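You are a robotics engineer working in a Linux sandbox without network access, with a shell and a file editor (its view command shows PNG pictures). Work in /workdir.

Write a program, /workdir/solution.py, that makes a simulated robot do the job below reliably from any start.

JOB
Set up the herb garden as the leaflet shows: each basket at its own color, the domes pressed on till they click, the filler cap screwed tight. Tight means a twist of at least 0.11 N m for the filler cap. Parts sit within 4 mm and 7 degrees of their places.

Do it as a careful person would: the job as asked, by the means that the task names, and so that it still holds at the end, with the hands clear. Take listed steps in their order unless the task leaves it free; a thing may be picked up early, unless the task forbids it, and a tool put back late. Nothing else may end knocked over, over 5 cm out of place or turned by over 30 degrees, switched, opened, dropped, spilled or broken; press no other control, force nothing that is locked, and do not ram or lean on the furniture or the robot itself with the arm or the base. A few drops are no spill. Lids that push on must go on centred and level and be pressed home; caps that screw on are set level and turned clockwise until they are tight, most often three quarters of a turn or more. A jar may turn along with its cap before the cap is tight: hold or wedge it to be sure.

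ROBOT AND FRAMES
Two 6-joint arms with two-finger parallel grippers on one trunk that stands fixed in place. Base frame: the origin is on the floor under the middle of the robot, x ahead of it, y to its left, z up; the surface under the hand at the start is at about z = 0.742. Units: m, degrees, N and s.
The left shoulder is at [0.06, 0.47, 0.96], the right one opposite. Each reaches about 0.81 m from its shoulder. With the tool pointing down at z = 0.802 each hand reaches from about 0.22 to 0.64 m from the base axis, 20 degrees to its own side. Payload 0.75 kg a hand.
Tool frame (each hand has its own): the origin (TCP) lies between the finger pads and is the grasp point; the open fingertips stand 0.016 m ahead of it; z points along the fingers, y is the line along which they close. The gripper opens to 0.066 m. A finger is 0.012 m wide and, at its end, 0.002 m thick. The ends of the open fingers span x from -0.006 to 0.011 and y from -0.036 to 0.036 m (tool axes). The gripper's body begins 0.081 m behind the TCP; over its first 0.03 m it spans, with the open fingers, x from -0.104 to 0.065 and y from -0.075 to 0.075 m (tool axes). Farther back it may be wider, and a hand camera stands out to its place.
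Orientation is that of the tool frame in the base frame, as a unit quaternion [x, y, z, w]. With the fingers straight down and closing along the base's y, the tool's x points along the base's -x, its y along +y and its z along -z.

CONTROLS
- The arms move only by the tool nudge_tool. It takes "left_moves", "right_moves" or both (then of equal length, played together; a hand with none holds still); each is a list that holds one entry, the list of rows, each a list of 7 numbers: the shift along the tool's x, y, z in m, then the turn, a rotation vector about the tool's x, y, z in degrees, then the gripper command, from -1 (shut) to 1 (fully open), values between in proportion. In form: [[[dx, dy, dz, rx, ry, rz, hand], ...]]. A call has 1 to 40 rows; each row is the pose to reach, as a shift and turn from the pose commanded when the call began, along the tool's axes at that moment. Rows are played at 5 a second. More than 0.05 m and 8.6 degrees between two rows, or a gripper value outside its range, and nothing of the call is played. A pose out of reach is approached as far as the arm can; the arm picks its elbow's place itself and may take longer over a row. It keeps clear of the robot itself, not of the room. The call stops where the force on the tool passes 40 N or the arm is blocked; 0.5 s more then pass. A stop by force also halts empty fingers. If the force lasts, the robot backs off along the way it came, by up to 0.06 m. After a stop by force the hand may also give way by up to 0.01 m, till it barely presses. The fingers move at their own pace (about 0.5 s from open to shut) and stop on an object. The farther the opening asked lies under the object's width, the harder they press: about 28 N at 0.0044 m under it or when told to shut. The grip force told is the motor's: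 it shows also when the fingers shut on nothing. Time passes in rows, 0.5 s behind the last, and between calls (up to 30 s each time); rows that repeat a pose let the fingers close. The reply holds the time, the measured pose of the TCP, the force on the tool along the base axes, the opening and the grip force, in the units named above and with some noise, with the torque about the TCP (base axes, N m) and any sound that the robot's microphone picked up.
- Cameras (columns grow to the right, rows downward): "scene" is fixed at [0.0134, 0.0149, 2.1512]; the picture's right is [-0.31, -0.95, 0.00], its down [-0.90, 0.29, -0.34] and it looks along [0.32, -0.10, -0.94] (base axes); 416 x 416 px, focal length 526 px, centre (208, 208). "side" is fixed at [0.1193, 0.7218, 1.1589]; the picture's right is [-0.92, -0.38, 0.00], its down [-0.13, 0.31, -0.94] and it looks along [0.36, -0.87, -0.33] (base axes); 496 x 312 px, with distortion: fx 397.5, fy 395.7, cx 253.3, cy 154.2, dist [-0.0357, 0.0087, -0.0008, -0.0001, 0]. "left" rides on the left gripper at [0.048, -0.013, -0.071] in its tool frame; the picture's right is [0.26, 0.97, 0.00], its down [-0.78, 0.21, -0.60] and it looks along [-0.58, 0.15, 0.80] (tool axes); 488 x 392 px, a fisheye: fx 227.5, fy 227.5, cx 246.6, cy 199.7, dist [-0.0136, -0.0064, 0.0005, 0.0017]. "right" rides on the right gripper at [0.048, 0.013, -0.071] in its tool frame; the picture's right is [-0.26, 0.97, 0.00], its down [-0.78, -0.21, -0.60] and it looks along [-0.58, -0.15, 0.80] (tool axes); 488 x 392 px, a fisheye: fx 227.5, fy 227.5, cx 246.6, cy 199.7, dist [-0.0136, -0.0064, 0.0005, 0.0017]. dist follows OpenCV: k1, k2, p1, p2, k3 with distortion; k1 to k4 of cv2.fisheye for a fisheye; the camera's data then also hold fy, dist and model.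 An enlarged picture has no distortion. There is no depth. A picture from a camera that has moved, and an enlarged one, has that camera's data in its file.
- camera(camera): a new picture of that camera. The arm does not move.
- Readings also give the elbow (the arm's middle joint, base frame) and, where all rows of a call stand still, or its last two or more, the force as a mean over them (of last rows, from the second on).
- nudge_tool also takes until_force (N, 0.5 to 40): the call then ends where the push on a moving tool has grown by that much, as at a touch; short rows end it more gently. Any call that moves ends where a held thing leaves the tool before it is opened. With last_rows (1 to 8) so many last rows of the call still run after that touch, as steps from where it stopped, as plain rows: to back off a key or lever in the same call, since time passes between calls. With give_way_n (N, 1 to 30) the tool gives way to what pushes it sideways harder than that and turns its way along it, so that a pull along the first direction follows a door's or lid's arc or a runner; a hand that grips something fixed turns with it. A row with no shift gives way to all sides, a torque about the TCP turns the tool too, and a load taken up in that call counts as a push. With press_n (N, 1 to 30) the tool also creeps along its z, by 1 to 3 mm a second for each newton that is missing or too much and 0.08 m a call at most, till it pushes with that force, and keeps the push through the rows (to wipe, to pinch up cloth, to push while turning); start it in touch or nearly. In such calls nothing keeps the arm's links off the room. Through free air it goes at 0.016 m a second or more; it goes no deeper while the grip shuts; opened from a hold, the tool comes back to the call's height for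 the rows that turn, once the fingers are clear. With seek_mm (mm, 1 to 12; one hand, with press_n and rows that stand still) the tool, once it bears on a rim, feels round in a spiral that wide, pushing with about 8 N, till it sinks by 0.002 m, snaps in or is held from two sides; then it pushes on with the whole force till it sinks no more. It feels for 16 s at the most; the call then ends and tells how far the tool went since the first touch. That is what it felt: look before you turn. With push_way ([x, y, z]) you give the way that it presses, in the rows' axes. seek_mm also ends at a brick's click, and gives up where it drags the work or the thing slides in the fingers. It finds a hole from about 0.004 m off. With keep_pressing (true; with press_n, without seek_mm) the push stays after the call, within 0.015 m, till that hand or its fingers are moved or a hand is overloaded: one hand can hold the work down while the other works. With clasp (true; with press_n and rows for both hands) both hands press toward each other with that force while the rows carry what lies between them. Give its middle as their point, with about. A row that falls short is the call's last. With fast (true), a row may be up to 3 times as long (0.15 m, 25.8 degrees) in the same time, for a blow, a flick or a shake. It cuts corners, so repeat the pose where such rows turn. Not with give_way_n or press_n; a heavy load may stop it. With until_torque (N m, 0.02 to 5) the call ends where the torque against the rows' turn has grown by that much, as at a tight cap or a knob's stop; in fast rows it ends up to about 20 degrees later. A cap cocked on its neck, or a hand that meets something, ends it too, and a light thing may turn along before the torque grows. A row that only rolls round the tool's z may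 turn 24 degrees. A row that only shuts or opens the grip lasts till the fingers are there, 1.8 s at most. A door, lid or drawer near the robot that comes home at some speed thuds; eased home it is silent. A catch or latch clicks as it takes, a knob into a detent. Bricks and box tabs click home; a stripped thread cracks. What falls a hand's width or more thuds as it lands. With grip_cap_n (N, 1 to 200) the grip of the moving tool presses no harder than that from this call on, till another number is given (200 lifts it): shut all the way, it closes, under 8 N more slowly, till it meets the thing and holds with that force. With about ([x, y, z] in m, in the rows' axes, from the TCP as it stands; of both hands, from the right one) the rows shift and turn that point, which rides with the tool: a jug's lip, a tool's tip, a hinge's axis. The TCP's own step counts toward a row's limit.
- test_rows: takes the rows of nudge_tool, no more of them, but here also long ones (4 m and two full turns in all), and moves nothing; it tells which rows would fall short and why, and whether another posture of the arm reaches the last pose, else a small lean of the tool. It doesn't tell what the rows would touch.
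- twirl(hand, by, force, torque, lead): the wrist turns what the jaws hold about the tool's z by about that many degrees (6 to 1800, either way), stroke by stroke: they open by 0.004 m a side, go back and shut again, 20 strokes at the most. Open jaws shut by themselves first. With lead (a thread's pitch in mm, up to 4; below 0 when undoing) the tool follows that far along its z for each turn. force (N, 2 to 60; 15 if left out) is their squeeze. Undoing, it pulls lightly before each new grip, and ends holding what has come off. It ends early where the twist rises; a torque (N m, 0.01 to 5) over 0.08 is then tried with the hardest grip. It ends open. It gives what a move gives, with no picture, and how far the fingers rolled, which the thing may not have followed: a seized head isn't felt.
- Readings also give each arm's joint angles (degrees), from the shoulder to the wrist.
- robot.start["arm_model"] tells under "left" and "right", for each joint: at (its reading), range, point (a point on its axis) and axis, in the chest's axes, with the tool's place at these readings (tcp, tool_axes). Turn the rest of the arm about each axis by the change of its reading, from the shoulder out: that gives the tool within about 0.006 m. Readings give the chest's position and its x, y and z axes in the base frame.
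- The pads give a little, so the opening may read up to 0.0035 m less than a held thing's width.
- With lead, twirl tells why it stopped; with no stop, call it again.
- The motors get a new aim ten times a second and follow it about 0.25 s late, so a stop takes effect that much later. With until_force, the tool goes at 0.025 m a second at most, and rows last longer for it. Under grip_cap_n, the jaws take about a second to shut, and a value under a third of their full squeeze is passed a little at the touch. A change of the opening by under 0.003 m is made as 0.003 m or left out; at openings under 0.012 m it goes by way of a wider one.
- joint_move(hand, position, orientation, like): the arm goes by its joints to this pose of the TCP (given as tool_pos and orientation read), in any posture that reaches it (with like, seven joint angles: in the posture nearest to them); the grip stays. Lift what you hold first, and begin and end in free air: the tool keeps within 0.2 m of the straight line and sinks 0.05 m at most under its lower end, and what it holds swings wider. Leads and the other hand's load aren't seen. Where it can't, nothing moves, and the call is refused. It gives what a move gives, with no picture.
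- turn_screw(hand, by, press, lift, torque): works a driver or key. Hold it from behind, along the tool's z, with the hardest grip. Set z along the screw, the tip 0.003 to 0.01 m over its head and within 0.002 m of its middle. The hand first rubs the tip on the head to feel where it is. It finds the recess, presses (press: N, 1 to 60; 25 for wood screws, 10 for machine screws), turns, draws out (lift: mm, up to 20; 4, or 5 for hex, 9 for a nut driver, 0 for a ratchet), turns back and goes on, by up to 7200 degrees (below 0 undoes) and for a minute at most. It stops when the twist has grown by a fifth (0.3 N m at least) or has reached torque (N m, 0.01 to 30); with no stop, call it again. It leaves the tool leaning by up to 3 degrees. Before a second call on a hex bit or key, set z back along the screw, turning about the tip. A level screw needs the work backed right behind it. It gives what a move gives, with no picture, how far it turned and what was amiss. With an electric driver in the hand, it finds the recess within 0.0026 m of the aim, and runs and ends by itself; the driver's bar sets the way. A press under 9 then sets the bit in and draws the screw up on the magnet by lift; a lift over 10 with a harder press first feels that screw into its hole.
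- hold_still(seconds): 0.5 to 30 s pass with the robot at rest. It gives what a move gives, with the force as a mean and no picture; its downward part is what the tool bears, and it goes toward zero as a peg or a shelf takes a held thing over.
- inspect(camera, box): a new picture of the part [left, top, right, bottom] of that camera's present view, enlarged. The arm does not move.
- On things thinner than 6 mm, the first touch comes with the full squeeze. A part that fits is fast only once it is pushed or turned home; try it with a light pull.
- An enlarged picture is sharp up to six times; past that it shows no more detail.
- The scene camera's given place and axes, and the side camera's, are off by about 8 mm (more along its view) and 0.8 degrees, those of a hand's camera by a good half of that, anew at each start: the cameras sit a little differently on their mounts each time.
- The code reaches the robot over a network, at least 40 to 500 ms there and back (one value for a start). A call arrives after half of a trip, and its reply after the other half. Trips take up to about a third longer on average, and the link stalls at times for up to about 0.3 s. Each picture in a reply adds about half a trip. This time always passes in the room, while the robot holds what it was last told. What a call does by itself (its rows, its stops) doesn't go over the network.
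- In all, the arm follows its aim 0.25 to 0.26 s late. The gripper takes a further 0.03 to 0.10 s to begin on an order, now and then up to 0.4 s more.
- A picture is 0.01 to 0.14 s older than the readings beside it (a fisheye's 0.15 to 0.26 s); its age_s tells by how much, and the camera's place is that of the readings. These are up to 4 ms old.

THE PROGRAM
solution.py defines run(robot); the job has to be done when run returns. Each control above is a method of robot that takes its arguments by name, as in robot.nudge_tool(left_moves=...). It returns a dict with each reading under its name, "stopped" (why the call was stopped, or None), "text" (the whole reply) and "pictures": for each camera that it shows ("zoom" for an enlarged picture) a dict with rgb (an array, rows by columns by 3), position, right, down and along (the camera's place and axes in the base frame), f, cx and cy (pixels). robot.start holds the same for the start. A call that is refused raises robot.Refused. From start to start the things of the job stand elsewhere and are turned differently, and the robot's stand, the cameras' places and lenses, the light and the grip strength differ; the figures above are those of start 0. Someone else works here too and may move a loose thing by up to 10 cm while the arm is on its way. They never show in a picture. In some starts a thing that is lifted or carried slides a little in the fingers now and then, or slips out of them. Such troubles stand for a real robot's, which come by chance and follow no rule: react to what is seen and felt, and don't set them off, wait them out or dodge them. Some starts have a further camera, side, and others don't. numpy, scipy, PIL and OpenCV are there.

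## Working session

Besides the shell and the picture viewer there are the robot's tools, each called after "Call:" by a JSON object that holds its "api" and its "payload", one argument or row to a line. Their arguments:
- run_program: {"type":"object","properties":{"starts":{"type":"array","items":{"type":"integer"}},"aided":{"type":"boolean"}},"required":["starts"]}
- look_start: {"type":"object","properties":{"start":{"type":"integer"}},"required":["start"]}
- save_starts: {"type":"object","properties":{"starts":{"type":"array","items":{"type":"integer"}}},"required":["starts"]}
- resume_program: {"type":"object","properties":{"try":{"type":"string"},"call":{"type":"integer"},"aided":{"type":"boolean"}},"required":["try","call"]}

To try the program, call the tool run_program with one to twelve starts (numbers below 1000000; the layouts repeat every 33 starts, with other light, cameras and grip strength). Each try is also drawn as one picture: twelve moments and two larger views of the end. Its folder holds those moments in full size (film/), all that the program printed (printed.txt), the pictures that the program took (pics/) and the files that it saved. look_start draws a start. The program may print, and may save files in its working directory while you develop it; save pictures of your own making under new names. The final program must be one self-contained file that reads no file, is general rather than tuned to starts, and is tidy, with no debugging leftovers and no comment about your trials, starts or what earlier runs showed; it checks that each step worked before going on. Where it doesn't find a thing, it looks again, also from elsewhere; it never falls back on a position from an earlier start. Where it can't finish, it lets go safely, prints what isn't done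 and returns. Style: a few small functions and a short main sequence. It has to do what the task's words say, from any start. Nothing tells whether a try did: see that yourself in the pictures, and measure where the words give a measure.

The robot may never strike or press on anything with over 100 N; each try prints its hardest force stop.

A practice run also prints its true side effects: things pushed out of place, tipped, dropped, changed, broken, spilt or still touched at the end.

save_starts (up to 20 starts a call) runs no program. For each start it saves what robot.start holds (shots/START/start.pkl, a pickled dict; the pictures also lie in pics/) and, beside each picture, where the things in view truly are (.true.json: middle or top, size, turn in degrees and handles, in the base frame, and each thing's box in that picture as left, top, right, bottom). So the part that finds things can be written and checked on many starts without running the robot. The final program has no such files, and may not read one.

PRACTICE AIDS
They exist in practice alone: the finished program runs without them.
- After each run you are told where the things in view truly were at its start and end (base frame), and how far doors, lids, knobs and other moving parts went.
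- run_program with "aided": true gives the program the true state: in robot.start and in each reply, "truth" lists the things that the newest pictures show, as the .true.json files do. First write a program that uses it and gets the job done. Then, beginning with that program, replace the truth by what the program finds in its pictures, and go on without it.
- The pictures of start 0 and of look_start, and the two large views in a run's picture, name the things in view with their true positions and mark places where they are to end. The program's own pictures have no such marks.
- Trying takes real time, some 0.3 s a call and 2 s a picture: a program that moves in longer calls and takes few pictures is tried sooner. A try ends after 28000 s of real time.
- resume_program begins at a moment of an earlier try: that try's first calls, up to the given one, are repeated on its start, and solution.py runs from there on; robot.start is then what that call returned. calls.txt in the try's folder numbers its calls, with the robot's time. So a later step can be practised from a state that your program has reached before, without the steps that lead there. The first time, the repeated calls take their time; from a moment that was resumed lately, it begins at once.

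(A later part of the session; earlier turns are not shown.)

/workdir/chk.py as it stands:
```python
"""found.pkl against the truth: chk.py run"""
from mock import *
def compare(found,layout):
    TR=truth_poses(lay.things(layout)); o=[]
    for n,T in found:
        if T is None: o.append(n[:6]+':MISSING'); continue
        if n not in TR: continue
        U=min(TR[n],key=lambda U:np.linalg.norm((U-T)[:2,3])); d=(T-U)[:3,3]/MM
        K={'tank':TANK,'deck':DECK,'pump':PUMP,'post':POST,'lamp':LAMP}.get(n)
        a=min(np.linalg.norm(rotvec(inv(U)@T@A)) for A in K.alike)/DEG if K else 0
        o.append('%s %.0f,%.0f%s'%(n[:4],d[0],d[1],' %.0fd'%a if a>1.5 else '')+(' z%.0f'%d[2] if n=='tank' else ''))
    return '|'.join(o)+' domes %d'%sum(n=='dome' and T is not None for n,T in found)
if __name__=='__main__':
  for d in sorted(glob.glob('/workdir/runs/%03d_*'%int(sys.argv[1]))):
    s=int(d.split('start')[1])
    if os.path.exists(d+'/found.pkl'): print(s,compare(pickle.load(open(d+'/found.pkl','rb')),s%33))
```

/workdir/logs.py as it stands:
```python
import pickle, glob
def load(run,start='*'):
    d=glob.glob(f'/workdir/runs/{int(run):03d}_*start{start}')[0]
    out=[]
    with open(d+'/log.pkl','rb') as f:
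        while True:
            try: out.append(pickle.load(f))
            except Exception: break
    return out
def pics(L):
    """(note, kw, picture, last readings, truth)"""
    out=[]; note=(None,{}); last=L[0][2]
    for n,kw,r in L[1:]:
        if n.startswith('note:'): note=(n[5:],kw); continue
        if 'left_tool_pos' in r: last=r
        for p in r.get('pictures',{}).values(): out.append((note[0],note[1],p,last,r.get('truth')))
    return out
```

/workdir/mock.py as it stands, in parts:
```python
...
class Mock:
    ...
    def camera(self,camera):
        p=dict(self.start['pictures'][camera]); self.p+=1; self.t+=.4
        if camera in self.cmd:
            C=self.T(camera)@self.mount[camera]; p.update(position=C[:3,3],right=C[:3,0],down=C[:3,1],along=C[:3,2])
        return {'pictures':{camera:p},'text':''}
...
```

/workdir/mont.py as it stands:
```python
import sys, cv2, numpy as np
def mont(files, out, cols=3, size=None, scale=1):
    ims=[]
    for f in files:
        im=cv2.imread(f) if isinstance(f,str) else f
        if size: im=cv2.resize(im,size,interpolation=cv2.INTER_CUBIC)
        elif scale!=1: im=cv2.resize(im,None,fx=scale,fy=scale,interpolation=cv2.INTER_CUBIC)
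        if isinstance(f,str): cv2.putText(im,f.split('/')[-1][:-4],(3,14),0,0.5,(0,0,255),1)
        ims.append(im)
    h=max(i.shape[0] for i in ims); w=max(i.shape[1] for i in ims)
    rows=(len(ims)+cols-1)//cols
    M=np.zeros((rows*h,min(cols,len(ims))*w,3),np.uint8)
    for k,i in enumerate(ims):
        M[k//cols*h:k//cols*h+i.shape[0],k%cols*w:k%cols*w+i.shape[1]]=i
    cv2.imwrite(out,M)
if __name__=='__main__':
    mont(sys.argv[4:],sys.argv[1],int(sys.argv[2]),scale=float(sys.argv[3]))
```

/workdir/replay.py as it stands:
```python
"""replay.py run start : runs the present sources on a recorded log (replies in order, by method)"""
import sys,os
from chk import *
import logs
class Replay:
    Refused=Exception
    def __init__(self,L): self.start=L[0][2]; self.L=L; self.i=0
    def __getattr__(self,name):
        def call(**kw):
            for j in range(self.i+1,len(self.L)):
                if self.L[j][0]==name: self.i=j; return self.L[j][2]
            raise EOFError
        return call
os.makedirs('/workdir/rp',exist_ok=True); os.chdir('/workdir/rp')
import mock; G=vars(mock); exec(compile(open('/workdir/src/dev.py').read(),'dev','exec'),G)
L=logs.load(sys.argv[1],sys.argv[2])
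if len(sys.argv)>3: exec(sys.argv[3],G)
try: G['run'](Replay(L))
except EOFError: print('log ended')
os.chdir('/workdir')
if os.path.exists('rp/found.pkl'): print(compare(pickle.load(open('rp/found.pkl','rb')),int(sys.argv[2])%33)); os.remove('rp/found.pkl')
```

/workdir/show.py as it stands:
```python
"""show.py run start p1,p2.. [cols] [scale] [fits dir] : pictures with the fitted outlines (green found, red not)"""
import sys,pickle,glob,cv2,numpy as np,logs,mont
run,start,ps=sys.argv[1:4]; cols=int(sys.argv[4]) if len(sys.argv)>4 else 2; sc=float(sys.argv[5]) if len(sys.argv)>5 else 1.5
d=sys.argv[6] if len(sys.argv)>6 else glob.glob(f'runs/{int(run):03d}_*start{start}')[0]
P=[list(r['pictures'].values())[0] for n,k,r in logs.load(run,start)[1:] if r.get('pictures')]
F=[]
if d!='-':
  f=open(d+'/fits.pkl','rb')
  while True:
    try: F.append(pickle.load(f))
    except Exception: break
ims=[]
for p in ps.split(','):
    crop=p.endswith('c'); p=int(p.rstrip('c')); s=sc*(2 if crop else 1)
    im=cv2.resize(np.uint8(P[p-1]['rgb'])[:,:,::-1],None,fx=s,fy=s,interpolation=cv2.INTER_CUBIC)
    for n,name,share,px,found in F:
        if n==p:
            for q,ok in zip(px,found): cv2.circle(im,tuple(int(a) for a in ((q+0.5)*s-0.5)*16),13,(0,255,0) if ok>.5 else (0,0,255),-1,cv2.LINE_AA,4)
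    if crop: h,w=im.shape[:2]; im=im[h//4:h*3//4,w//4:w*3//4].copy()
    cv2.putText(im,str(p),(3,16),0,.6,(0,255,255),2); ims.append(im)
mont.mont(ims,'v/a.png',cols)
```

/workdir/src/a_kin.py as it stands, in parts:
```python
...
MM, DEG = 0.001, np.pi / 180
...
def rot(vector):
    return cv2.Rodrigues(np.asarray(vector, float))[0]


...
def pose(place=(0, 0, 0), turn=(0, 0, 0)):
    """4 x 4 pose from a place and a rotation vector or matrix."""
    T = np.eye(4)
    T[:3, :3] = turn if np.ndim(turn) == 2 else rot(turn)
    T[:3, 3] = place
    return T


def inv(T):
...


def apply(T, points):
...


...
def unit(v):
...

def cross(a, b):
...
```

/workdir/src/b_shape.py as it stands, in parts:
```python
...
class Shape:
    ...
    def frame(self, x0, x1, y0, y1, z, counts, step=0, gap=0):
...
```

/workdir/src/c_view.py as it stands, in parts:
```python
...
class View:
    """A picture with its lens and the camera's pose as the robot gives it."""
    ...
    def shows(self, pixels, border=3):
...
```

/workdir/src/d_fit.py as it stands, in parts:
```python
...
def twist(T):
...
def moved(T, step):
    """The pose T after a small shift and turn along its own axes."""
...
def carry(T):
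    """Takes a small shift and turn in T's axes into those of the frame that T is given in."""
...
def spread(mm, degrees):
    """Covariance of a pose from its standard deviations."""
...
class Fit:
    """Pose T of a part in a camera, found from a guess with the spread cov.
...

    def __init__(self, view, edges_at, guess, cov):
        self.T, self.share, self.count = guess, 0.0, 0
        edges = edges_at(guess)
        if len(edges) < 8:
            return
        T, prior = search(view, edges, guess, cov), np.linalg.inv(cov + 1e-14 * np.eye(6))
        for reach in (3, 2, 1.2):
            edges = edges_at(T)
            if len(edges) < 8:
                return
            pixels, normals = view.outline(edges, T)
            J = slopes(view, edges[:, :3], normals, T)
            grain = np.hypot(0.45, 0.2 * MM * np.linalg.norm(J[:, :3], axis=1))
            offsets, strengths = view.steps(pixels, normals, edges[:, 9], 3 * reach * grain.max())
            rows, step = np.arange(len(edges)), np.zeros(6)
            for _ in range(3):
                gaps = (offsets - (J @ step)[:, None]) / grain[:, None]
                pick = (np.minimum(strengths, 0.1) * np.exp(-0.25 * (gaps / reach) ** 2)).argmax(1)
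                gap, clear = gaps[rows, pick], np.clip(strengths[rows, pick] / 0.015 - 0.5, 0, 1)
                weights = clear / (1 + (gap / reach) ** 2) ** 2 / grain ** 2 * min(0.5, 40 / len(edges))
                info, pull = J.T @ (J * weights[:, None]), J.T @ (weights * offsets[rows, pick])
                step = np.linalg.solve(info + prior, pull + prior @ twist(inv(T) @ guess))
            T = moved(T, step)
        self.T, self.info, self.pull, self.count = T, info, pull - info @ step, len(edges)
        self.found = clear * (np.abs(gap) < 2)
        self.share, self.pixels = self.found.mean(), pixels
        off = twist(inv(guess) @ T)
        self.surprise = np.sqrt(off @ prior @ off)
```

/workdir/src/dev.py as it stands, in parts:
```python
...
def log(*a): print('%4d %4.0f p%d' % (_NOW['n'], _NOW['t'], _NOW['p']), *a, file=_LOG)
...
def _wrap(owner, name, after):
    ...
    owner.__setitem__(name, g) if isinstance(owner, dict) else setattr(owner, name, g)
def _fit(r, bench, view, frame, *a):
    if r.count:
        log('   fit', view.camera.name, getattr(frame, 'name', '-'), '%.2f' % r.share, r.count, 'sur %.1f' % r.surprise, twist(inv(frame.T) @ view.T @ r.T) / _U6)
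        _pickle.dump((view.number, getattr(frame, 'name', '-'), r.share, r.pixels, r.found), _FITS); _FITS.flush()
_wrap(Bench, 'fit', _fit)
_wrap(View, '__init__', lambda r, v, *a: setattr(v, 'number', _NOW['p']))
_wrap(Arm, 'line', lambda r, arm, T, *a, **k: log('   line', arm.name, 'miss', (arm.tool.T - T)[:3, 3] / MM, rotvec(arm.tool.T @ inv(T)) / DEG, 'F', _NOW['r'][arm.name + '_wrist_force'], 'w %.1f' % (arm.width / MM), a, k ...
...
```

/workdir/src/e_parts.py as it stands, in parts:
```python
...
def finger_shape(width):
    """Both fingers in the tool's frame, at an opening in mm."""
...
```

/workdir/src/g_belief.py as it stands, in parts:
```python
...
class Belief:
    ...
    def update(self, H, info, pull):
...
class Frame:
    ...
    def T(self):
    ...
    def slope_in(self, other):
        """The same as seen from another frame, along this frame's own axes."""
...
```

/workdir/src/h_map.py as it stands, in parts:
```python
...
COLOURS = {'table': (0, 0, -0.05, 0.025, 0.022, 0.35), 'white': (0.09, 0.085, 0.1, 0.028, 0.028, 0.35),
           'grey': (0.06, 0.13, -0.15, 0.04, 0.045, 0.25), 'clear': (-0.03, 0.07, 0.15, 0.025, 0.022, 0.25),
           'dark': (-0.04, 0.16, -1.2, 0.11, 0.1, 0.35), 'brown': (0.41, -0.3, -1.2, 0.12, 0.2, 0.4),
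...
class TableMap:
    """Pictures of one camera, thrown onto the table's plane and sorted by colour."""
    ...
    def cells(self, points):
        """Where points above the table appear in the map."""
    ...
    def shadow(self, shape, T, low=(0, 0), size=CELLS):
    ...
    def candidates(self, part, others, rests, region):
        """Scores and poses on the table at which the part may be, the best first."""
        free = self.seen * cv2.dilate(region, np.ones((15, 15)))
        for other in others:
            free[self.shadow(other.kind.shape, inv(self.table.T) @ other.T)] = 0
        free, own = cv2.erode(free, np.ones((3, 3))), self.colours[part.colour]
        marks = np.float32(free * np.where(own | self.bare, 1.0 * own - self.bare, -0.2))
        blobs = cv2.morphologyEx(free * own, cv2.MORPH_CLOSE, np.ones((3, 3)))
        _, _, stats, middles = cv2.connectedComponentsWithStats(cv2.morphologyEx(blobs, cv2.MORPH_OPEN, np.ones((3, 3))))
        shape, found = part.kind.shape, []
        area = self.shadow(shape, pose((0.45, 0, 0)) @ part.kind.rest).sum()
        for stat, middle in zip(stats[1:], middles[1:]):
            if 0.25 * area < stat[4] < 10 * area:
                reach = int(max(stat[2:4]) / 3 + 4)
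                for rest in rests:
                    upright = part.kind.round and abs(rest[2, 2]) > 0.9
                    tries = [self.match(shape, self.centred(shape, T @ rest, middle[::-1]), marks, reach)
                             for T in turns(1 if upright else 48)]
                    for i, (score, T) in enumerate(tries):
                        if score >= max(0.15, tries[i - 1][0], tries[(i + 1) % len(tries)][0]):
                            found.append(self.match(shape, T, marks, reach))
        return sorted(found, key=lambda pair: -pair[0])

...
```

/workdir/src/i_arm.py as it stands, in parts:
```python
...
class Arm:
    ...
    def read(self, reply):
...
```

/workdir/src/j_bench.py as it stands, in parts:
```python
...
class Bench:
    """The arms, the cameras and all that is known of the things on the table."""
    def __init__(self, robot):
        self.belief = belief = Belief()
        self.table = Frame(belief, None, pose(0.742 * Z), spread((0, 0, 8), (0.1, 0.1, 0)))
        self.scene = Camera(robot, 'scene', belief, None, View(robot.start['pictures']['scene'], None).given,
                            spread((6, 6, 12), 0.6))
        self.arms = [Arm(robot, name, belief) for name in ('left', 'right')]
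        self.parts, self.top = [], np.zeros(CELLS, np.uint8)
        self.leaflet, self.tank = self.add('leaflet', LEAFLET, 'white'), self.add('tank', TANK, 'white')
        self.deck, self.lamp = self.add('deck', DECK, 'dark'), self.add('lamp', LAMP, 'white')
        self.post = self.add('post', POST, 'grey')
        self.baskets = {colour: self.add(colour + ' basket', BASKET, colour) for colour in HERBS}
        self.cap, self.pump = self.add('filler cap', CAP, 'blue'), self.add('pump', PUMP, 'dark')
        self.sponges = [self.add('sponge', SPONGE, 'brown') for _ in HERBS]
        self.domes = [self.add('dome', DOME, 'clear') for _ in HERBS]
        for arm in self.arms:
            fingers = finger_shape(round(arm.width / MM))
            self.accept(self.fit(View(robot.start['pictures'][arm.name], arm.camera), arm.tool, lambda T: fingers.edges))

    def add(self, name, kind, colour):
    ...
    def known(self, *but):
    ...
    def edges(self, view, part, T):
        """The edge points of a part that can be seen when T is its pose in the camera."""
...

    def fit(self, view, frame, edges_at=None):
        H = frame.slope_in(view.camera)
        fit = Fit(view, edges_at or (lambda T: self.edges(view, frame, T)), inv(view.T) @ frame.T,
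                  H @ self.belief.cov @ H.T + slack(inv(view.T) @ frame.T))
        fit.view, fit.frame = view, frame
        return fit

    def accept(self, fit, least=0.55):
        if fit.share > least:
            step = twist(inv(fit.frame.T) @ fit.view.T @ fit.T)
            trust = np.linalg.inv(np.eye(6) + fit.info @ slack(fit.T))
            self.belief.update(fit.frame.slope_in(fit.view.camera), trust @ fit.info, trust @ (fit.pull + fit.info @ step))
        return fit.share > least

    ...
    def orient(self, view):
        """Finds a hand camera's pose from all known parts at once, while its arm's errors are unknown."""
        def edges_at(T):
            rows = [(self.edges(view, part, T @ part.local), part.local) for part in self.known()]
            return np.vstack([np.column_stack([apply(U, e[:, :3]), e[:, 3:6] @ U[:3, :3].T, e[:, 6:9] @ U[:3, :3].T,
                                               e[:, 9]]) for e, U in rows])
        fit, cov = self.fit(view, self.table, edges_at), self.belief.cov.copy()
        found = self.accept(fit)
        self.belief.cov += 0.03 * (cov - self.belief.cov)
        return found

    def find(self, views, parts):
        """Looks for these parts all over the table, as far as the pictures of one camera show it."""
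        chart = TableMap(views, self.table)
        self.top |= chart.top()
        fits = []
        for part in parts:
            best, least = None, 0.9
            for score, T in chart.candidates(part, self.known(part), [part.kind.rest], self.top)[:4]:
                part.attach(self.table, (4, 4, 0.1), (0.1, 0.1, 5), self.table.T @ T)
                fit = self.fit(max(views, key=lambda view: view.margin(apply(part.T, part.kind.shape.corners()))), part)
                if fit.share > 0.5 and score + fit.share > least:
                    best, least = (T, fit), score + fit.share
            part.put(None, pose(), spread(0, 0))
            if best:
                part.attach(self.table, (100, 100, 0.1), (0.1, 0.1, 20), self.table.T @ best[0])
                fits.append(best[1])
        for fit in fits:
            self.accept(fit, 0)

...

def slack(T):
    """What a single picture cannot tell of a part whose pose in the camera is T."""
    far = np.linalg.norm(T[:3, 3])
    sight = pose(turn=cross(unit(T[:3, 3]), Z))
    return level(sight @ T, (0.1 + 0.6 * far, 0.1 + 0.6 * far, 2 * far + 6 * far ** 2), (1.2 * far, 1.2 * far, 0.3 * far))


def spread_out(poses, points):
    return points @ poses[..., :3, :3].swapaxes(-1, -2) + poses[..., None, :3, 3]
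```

View /workdir/v/a.png

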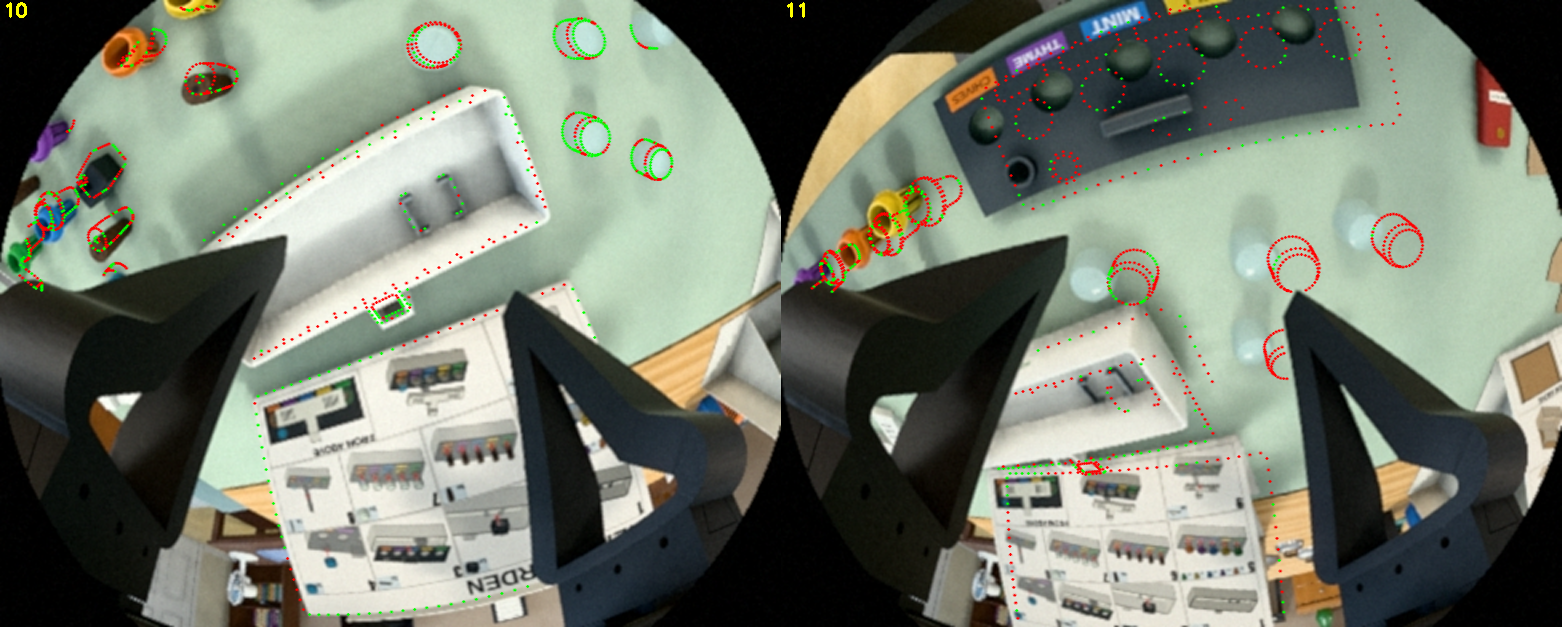

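```bash
cd /workdir && python3 - <<'E'
s=open('src/j_bench.py').read()
a=s.index("    def fit(self, view, frame"); b=s.index("    def accept(")
s=s[:a]+'''    def doubt(self, view, frame):
        """Covariance of a frame's pose in the camera."""
        H = frame.slope_in(view.camera)
        return H @ self.belief.cov @ H.T + slack(inv(view.T) @ frame.T)

    def fit(self, view, part):
        return Fit(view, part, lambda T: self.edges(view, part, T), inv(view.T) @ part.T, self.doubt(view, part))

'''+s[b:]
a=s.index("        def edges_at(T):"); b=s.index("    def find(")
s=s[:a]+'''        def edges_at(T):
            return np.vstack([turned(part.local, self.edges(view, part, T @ part.local)) for part in self.known(self.leaflet)])
        guess, doubt, cov = inv(view.T) @ self.table.T, self.doubt(view, self.table), self.belief.cov.copy()
        some = edges_at(guess)[::4]
        rough = max((Fit(view, self.table, lambda T: some, moved(guess, step), doubt / 6)
                     for step in np.random.default_rng(0).multivariate_normal(np.zeros(6), doubt, 50)), key=lambda fit: fit.share)
        found = self.accept(Fit(view, self.table, edges_at, rough.T, doubt / 6), 0.6)
        self.belief.cov += 0.03 * (cov - self.belief.cov)
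        return found

'''+s[b:]
s=s.replace('''            fingers = finger_shape(round(arm.width / MM))
            self.accept(self.fit(View(robot.start['pictures'][arm.name], arm.camera), arm.tool, lambda T: fingers.edges))
''','''            view, fingers = View(robot.start['pictures'][arm.name], arm.camera), finger_shape(round(arm.width / MM))
            self.accept(Fit(view, arm.tool, lambda T: fingers.edges, inv(arm.mount), self.doubt(view, arm.tool)))
''')
s=s.replace('''def spread_out(''','''def turned(T, edges):
    return np.column_stack([apply(T, edges[:, :3]), edges[:, 3:6] @ T[:3, :3].T, edges[:, 6:9] @ T[:3, :3].T, edges[:, 9]])


def spread_out(''')
open('src/j_bench.py','w').write(s)
s=open('src/d_fit.py').read()
s=s.replace('''    def __init__(self, view, edges_at, guess, cov):
        self.T, self.share, self.count = guess, 0.0, 0''','''    def __init__(self, view, frame, edges_at, guess, cov):
        self.view, self.frame, self.T, self.share, self.count = view, frame, guess, 0.0, 0''')
open('src/d_fit.py','w').write(s)
s=open('src/dev.py').read()
a=s.index("def _fit("); b=s.index("_wrap(View")
s=s[:a]+'''_accept = Bench.accept
def _acc(bench, r, *a):
    name = getattr(r.frame, 'name', '-')
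    if r.count:
        log('   fit', r.view.camera.name, name, '%.2f' % r.share, r.count, 'sur %.1f' % r.surprise, (twist(inv(r.frame.T) @ r.view.T @ r.T) / _U6).round(1))
        _pickle.dump((r.view.number, name, r.share, r.pixels, r.found), _FITS); _FITS.flush()
    return _accept(bench, r, *a)
Bench.accept = _acc
'''+s[b:]
open('src/dev.py','w').write(s)
E
cat > t.py <<'E'
def _o(self,view,f=Bench.orient):
    import copy
    saved=[(fr,dict(vars(fr))) for fr in self.belief.frames]; cov=self.belief.cov.copy(); t=time.time()
    f(self,view); log('TT %.1f'%(time.time()-t))
    for fr,d in saved: vars(fr).update(d)
    self.belief.cov=cov
    return False
Bench.orient=_o
_c=calibrate
def calibrate(b,a):
    try: _c(b,a)
    except Trouble: pass
E
for s in 0 1 3 11; do python3 replay.py 9 $s "$(cat t.py)" 2>&1 | tail -1 | cut -c1-250; grep -E "fit (left|right) - " rp/dev.txt | awk '{printf "%s ",$7}'; grep TT rp/dev.txt | tail -1; done
```

```text
tank 0,-4 z-5|deck -2,-1|lamp 1,-8|post -1,-8|gree -2,-6|yell -2,-3|blue -1,-7|purp -2,-6|oran -2,-4|fill -0,-7|pump -2,-6|spon -1,-10|spon -1,-4|spon -2,-5|spon -0,-7|spon 2,-7 domes 5
0.98 1.00 0.80 0.81 0.86 0.60 0.79 0.82 0.84 0.82 0.83 0.73   35   67 p19 TT 0.7
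tank -2,-15 z-10|deck -4,-15|lamp 1,-12|post 0,-17|gree -0,-16|yell -2,-14|blue -0,-17|purp -2,-16|oran -2,-16|fill -0,-16|pump 1,-15|spon -2,-16|spon -1,-13|spon 1,-18|spon -3,-12|spon 0,-15 domes 5
0.97 0.99 0.83 0.73 0.79 0.57 0.80 0.67 0.53 0.84 0.43 0.61   34   63 p18 TT 0.8
log ended
0.98 1.00 0.72 0.43 0.57 0.50 0.47 0.76 0.63 0.47 0.51 0.57   34   66 p18 TT 0.8
tank -2,13 z-4|deck -5,14|lamp -1,9|post -3,10|gree -4,10|yell -4,12|blue -3,11|purp -4,11|oran -5,12|fill -2,10|pump -3,11|spon -4,10|spon -3,11|spon -2,11|spon -3,13|spon -2,11 domes 5
0.99 1.00 0.74 0.48 0.31 0.61 0.65 0.82 0.80 0.96 0.58 0.74   35   59 p19 TT 0.8
```

```bash
cd /workdir && python3 replay.py 9 3 "$(cat t.py)" 2>&1 | tail -1;  grep scene rp/dev.txt | cut -c14-100; python3 show.py 9 3 4,5,10,12,17,18 3 1.1 rp
```

```text
log ended
   fit scene leaflet 1.00 68 sur 1.1 [ 7.9  0.1 -9.8  0.5 -1.   1.8]
   fit scene tank 0.88 207 sur 2.0 [ -4.5   4.6 -21.    0.5   0.1  -2.9]
   fit scene deck 0.83 333 sur 2.4 [ -8.1  -9.9 -11.9  -0.4  -0.3  -3.7]
   fit scene lamp 0.83 288 sur 1.7 [ 5.3 -1.6  0.1  0.4 -0.3 -3. ]
   fit scene post 0.92 114 sur 1.4 [-3.9  6.9 -5.5 -0.7 -0.6 -0.3]
   fit scene green basket 0.84 118 sur 1.6 [-3.  -5.2  1.4 -0.6  0.   0.2]
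   fit scene yellow basket 0.83 116 sur 1.5 [-6.   2.6  2.   0.1 -0.1  0.1]
   fit scene blue basket 0.93 120 sur 1.5 [-2.2 -3.1  5.4 -1.   0.2  0.2]
   fit scene purple basket 0.91 116 sur 1.7 [-6.9  0.   0.  -0.2  0.4  0.1]
   fit scene orange basket 0.88 120 sur 1.6 [-4.7  0.9  5.6 -0.9 -0.   0.4]
   fit scene filler cap 0.92 64 sur 2.3 [-3.3 -6.  -9.6  0.   0.4  0. ]
   fit scene pump 0.86 84 sur 3.0 [  1.6   0.9   1.2   0.1  -0.  -12.6]
   fit scene sponge 1.00 74 sur 1.6 [ 1.6  4.6  4.7 -0.4 -0.   0.1]
   fit scene sponge 0.99 76 sur 1.5 [-4.5  4.4  8.3 -0.4  0.   0.2]
   fit scene sponge 0.97 76 sur 2.0 [-5.6 -1.9  0.2 -0.7  0.6  0.2]
   fit scene sponge 0.99 76 sur 2.3 [-1.1 -5.7 -4.6 -0.9  0.3  0.2]
   fit scene sponge 0.99 75 sur 1.9 [-4.   3.3  5.6 -0.8  0.6  0.2]
   fit scene dome 0.80 107 sur 0.9 [ 7.5 11.4 24.6  0.8  0.2 -2.2]
   fit scene dome 0.80 107 sur 1.6 [ 6.4 11.5 15.4  0.8 -0.6  5.4]
   fit scene dome 0.78 107 sur 0.9 [ 6.4  8.6 25.   0.9  0.6 -1. ]
   fit scene dome 0.76 107 sur 1.3 [ 4.6  9.2 14.3  0.8 -0.9 -0.3]
```

View /workdir/v/a.png

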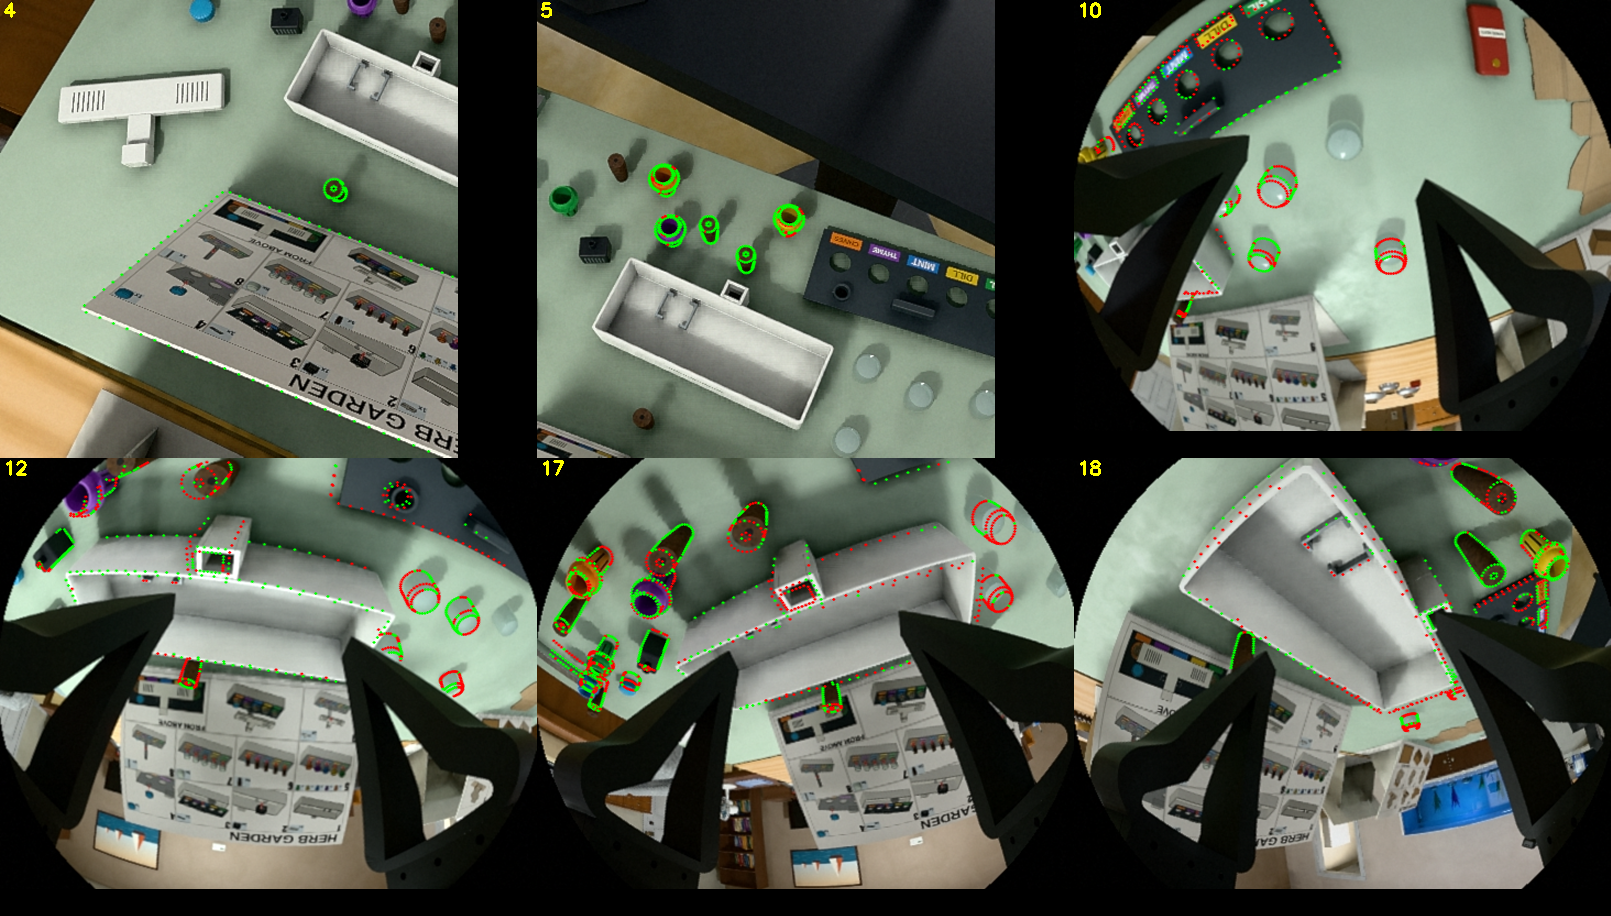

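```bash
cd /workdir && python3 - <<'E'
s=open('src/j_bench.py').read()
a=s.index("def slack(T):"); b=s.index("def turned(")
s=s[:a]+'''def slack(T, middle):
    """What a single picture cannot tell of a part whose pose in the camera is T, about the middle of what it shows."""
    sight = apply(T, middle)
    far, A = np.linalg.norm(sight), carry(pose(middle, T[:3, :3].T @ rot(cross(Z, unit(sight)))))
    return A @ spread((0.1 + 0.4 * far, 0.1 + 0.4 * far, 2 * far + 6 * far ** 2), (1.2 * far, 1.2 * far, 0.2 * far)) @ A.T


'''+s[b:]
s=s.replace(" + slack(inv(view.T) @ frame.T)"," + spread(0.3, 0.2)").replace("slack(fit.T)","slack(fit.T, fit.middle)")
open('src/j_bench.py','w').write(s)
s=open('src/d_fit.py').read()
s=s.replace("self.share, self.pixels = self.found.mean(), pixels","self.share, self.pixels, self.middle = self.found.mean(), pixels, edges[:, :3].mean(0)")
open('src/d_fit.py','w').write(s)
E
for s in 0 1 3 11; do python3 replay.py 9 $s "$(cat t.py)
search_table=lambda *a:0" 2>&1 | tail -1 | cut -c1-250; grep -E "fit (left|right) - " rp/dev.txt | awk '{printf "%s ",$7}'; grep TT rp/dev.txt | tail -1; done
```

```text
tank -1,-7 z-4|deck -3,-5|lamp -0,-10|post -2,-10|gree -3,-8|yell -3,-6|blue -2,-9|purp -3,-8|oran -3,-7|fill -1,-9|pump -3,-8|spon -1,-11|spon -2,-6|spon -3,-7|spon -1,-9|spon -0,-8 domes 5
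0.98 1.00 0.78 0.81 0.84 0.85 0.67 0.84 0.85 0.80 0.85 0.59   35   67 p19 TT 0.7
tank -5,-13 z-9|deck -8,-14|lamp -1,-14|post -3,-16|gree -3,-15|yell -6,-13|blue -3,-15|purp -5,-15|oran -6,-15|fill -3,-14|pump -1,-13|spon -5,-14|spon -4,-12|spon -2,-17|spon -6,-11|spon -3,-13 domes 5
0.97 0.99 0.70 0.62 0.79 0.63 0.61 0.54 0.59 0.66 0.43 0.37   34   63 p18 TT 0.7
tank 4,-19 z-4|deck 4,-22|lamp 7,-19|post 7,-22|gree 5,-20|yell 4,-21|blue 6,-22|purp 5,-20|oran 4,-20|fill 6,-21|pump 5,-20 2d|spon 3,-18|spon 4,-21|spon 5,-22|spon 7,-21|spon 5,-21|dome:MISSING|dome:MISSING domes 3
0.98 1.00 0.51 0.45 0.54 0.49 0.52 0.51 0.63 0.43 0.44 0.49   34   66 p18 TT 0.6
tank -2,12 z-4|deck -5,14|lamp -1,9|post -4,10|gree -4,9|yell -4,12|blue -3,11|purp -4,11|oran -5,11|fill -3,10|pump -3,11|spon -3,11|spon -4,10|spon -2,10|spon -3,12|spon -2,11 domes 5
0.99 0.99 0.50 0.56 0.53 0.58 0.51 0.73 0.76 0.97 0.62 0.67   35   59 p19 TT 0.7
```

```bash
cd /workdir && python3 - <<'E'
s=open('src/j_bench.py').read()
a=s.index("        def edges_at(T):"); b=s.index("    def find(")
s=s[:a]+'''        def edges_at(T):
            return np.vstack([turned(U, self.edges(view, part, T @ U)) for part, U in layout])
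        layout = [(part, inv(self.tank.T) @ part.T) for part in self.known(self.leaflet)]
        guess, doubt, cov = inv(view.T) @ self.tank.T, self.doubt(view, self.tank), self.belief.cov.copy()
        some = edges_at(guess)[::4]
        rough = max((Fit(view, self.tank, lambda T: some, moved(guess, step), doubt / 6)
                     for step in np.random.default_rng(0).multivariate_normal(np.zeros(6), doubt, 50)), key=lambda fit: fit.share)
        found = self.accept(Fit(view, self.tank, edges_at, rough.T, doubt / 16), 0.6)
        self.belief.cov += 0.03 * (cov - self.belief.cov)
        return found

'''+s[b:]
open('src/j_bench.py','w').write(s)
E
for s in 0 1 3 11; do python3 replay.py 9 $s "$(cat t.py)
search_table=lambda *a:0
_wrap(Bench,'fit',lambda r,b,v,p: p.name=='dome' and v.camera.name=='scene' and p is b.domes[-1] and print(p.T[:2,3],'%.2f'%r.share))
_wrap(TableMap,'candidates',lambda r,m,p,*a: p.name=='dome' and print([round(float(c[0]),2) for c in r]))" 2>&1 | cut -c1-100; grep -E "fit (left|right) - " rp/dev.txt | awk '{printf "%s ",$7}'; grep TT rp/dev.txt | tail -1; done
```

```text
[0.57, 0.56, 0.55, 0.54, 0.49]
[0.57, 0.55, 0.54, 0.49]
[0.57, 0.55, 0.49]
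[0.57, 0.55]
[0.55]
[0.56 0.09] 0.72
tank -1,-7 z-4|deck -3,-5|lamp -0,-10|post -2,-10|gree -3,-8|yell -3,-6|blue -2,-9|purp -3,-8|oran -
0.98 1.00   35   67 p19 TT 0.6
[0.44, 0.41, 0.4, 0.4, 0.39]
[0.41, 0.4, 0.4, 0.39]
[0.41, 0.4, 0.39]
[0.4, 0.39]
[0.39]
[0.53 0.31] 0.75
tank -5,-13 z-9|deck -8,-14|lamp -1,-14|post -3,-16|gree -3,-15|yell -6,-13|blue -3,-15|purp -5,-15|
0.97 0.99   34   63 p18 TT 0.7
[0.24, 0.18, 0.18, 0.18, 0.15]
[0.18, 0.18, 0.18, 0.15]
[0.18, 0.18, 0.15]
[0.18, 0.15]
[0.18, 0.15]
[0.42 0.21] 0.71
[0.38 0.29] 0.55
tank 4,-19 z-4|deck 4,-22|lamp 7,-19|post 7,-22|gree 5,-20|yell 4,-21|blue 6,-22|purp 5,-20|oran 4,-
0.98 1.00   34   66 p18 TT 0.7
[0.68, 0.65, 0.63, 0.6, 0.56]
[0.68, 0.63, 0.6, 0.56]
[0.63, 0.6, 0.56]
[0.6, 0.56]
[0.6]
[0.42 0.37] 0.65
tank -2,12 z-4|deck -5,14|lamp -1,9|post -4,10|gree -4,9|yell -4,12|blue -3,11|purp -4,11|oran -5,11
0.99 0.99   35   59 p19 TT 0.7
```

```bash
cd /workdir && cat > t2.py <<'E'
_co=colours_of; LAST={}
def colours_of(rgb,table):
    LAST['rgb']=rgb; LAST['t']=table; return _co(rgb,table)
def after(r,b,views,parts):
    m=TableMap(views,b.table); l=np.log(LAST['rgb']+8)-np.log(LAST['t']+8); v=np.stack([l[...,0]-l[...,1],l[...,2]-l[...,1],l[...,1]],-1)
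    np.set_printoptions(precision=3)
    print('table',LAST['t'].round())
    for p in b.known():
        if p.name in('dome','post','tank'):
            k=cv2.erode(np.uint8(m.shadow(p.kind.shape,p.local)),np.ones((3,3)))>0; ring=(cv2.dilate(np.uint8(k),np.ones((25,25)))-cv2.dilate(np.uint8(k),np.ones((9,9))))>0
            print(' ',p.name,np.median(v[k],0),v[k].std(0),'ring',np.median(v[ring],0))
    raise EOFError
_wrap(Bench,'find',after)
E
for s in 0 1 3 11; do python3 replay.py 9 $s "$(cat t2.py)" 2>&1 | cut -c1-100 | head -6;  done;  python3 replay.py 9 3 "$(cat t.py)" >/dev/null; grep -E "fit (left|right) tank " rp/dev.txt | awk '{printf "%s ",$7}'
```

```text
table [117. 148. 136.]
  tank [ 0.097  0.091 -0.03 ] [0.025 0.016 0.279] ring [-0.01  -0.002 -0.09 ]
  post [0.074 0.15  0.132] [0.041 0.032 0.21 ] ring [-0.007 -0.006 -0.123]
  dome [-0.017  0.072  0.115] [0.016 0.018 0.112] ring [-0.015 -0.001 -0.108]
  dome [-0.016  0.068  0.178] [0.016 0.014 0.082] ring [0.001 0.001 0.084]
  dome [-0.016  0.069  0.122] [0.017 0.016 0.1  ] ring [0.007 0.002 0.022]
table [134. 154. 133.]
  tank [0.099 0.092 0.137] [0.008 0.029 0.284] ring [-0.003 -0.004 -0.08 ]
  post [ 0.105  0.096 -0.247] [0.054 0.037 0.14 ] ring [-0.009 -0.006 -0.128]
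  dome [-0.004  0.068  0.147] [0.009 0.013 0.057] ring [-0.004 -0.002 -0.051]
  dome [0.    0.069 0.148] [0.008 0.012 0.055] ring [0.002 0.005 0.036]
  dome [-0.003  0.067  0.153] [0.009 0.012 0.051] ring [-0.003  0.001  0.068]
table [137. 155. 134.]
  tank [0.1   0.088 0.117] [0.008 0.011 0.312] ring [-0.009 -0.013 -0.199]
  post [ 0.099  0.085 -0.41 ] [0.061 0.044 0.089] ring [-0.    -0.009 -0.098]
  dome [-0.01   0.074  0.017] [0.006 0.017 0.058] ring [ 0.001  0.004 -0.045]
  dome [-0.012  0.071 -0.001] [0.008 0.021 0.056] ring [0.001 0.005 0.028]
  dome [-0.013  0.068  0.018] [0.007 0.018 0.063] ring [0.003 0.004 0.084]
table [177. 203. 182.]
  tank [0.088 0.097 0.07 ] [0.019 0.012 0.249] ring [-0.009  0.001 -0.173]
  post [ 0.069  0.147 -0.236] [0.012 0.032 0.051] ring [ 0.002 -0.006 -0.024]
  dome [-0.026  0.08   0.147] [0.007 0.015 0.064] ring [0.004 0.001 0.1  ]
  dome [-0.026  0.079  0.129] [0.008 0.015 0.063] ring [-0.     0.005  0.032]
  dome [-0.02   0.082  0.136] [0.009 0.015 0.07 ] ring [ 0.004 -0.002 -0.003]
0.73 0.77 0.72 0.78 0.62 0.80 0.86 0.88 0.85 0.86 
```

```bash
cd /workdir && cat > t2.py <<'E'
_co=colours_of; LAST={}
def colours_of(rgb,table):
    LAST['rgb']=rgb; LAST['t']=table; return _co(rgb,table)
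def after(r,b,views,parts):
    m=TableMap(views,b.table); ims=[]
    for p in b.known():
        if p.name in('dome',):
            c=m.cells(p.local[:3,3]).astype(int); w=np.s_[c[0]-22:c[0]+22,c[1]-22:c[1]+22]
            ims.append(np.vstack([np.uint8(LAST['rgb'][w][...,::-1]),np.uint8(np.dstack([m.colours['clear'][w],m.bare[w],m.shadow(p.kind.shape,p.local)[w]])*200)]))
    cv2.imwrite('/workdir/v/b%s.png'%sys.argv[2],cv2.resize(np.hstack(ims[:3]),None,fx=3,fy=3,interpolation=0))
    raise EOFError
_wrap(Bench,'find',after)
E
for s in 1 3 11; do python3 replay.py 9 $s "$(cat t2.py)" 2>&1 | cut -c1-100 | head -6;  done; python3 mont.py v/a.png 3 1 v/b1.png v/b3.png v/b11.png
```

```text
log ended
log ended
log ended
```

View /workdir/v/a.png

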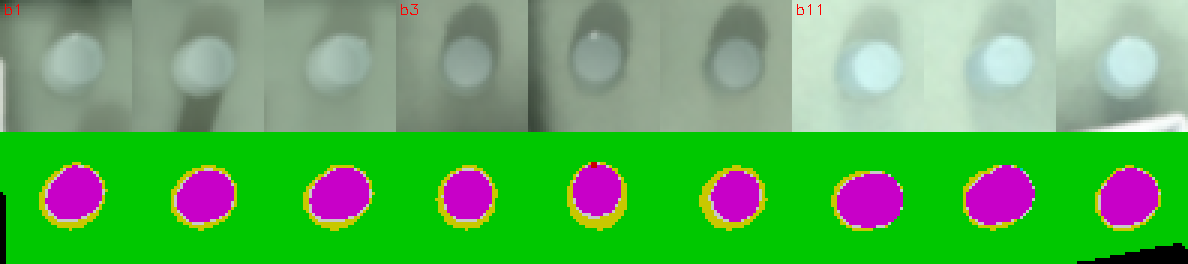

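```bash
cd /workdir && python3 - <<'E'
s=open('src/h_map.py').read()
s=s.replace("'clear': (-0.03, 0.07, 0.15, 0.025, 0.022, 0.25)","'clear': (-0.018, 0.068, 0.1, 0.025, 0.024, 0.25)")
s=s.replace("'grey': (0.06, 0.13, -0.15, 0.04, 0.045, 0.25)","'grey': (0.075, 0.12, -0.15, 0.045, 0.045, 0.28)")
s=s.replace("np.where(own | self.bare, 1.0 * own - self.bare, -0.2)","np.select([own, self.bare], [1, -0.7], -0.2)")
open('src/h_map.py','w').write(s)
E
for s in 0 1 3 11; do python3 replay.py 9 $s "_wrap(globals(),'calibrate',_state); _p=park
def park(b,a):
    try: _p(b,a)
    except EOFError: pass" 2>&1 | tail -3; grep -E "ARM|table" rp/dev.txt | tail -3| cut -c1-190; done
```

```text
tank 1,-2 z-2|deck -0,0|lamp 2,-4|post -0,-3|gree -0,-2|yell -0,-1|blue 0,-2|purp -1,-2|oran -0,-1|fill 1,-3|pump -0,-2|spon 0,-1|spon 0,-4|spon -1,-1|spon 1,-3|spon 2,-2 domes 5
  37   72 p19 ARM left [-1.03  0.43 -0.22  2.76 -4.83 -2.52] [0.15 0.19 0.25 0.09 0.18 0.19] [-0.08  1.24 -0.14  0.08  0.02 -0.  ]
  37   72 p19 ARM right [ 0.16  0.17 -0.06 -0.66 -0.36 -3.37] [0.15 0.18 0.19 0.08 0.14 0.18] [ 0.11 -1.32  0.14 -0.07  0.03 -0.  ]
  37   72 p19 table [  0.    -0.   739.57   0.01  -0.02  -0.  ] missing []
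tank 1,-1 z-2|deck 0,0|lamp 1,-2|post -1,-2|gree 0,-1|yell 0,0|blue -0,-2|purp -0,-1|oran -0,-0|fill -0,-1|pump 1,-2|spon 1,-0|spon 1,-1|spon 0,-3|spon 2,1|spon 1,-1 domes 5
  35   63 p18 ARM left [-0.03 -0.15  0.36  0.15 -0.06 -2.6 ] [0.14 0.18 0.21 0.08 0.15 0.18] [ 0.26  1.08 -0.05 -0.02  0.07 -0.  ]
  35   63 p18 ARM right [-1.35 -0.01 -0.    3.91  0.15  0.13] [0.14 0.17 0.22 0.08 0.17 0.18] [ 0.13 -1.92 -0.16  0.01 -0.03  0.  ]
  35   63 p18 table [  0.    -0.   744.79   0.01   0.    -0.  ] missing []
tank 1,-3 z-0|deck 1,-3|lamp 1,-5|post -2,-3|gree -1,-3|yell 0,-3|blue -1,-5|purp -0,-3|oran -1,-2|fill -1,-4|pump 0,-3|spon 0,-4|spon 0,-3|spon -1,-3|spon -1,-5|spon 0,-3 domes 5
  36   72 p18 ARM left [-0.6  -0.06  0.09  1.35  1.7  -2.3 ] [0.14 0.17 0.23 0.08 0.16 0.17] [ 1.44 -1.32 -0.92 -0.01  0.02  0.  ]
  36   72 p18 ARM right [-0.24 -0.12 -0.26  1.01 -3.62 -3.71] [0.14 0.17 0.21 0.08 0.14 0.17] [ 0.15 -3.34  0.74 -0.02  0.07 -0.  ]
  36   72 p18 table [  0.    -0.   736.21  -0.04  -0.09   0.  ] missing []
tank 1,2 z-2|deck -1,2|lamp 1,-1|post 0,-1|gree 0,-1|yell -0,1|blue 1,0|purp 0,0|oran -0,0|fill 1,-0|pump 0,0|spon 0,-0|spon 0,0|spon 1,-0|spon 0,1|spon 1,0 domes 5
  37   65 p19 ARM left [-1.42  0.21  0.07  4.87 -1.39 -4.76] [0.14 0.17 0.19 0.08 0.13 0.17] [-0.21  0.77 -0.01  0.1   0.04 -0.  ]
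  37   65 p19 ARM right [ 0.61  0.21  0.35 -1.68 -1.68 -0.61] [0.14 0.17 0.22 0.08 0.17 0.18] [ 0.12  0.03 -0.01 -0.12 -0.03  0.  ]
  37   65 p19 table [  0.    -0.   741.36   0.03  -0.     0.  ] missing []
```

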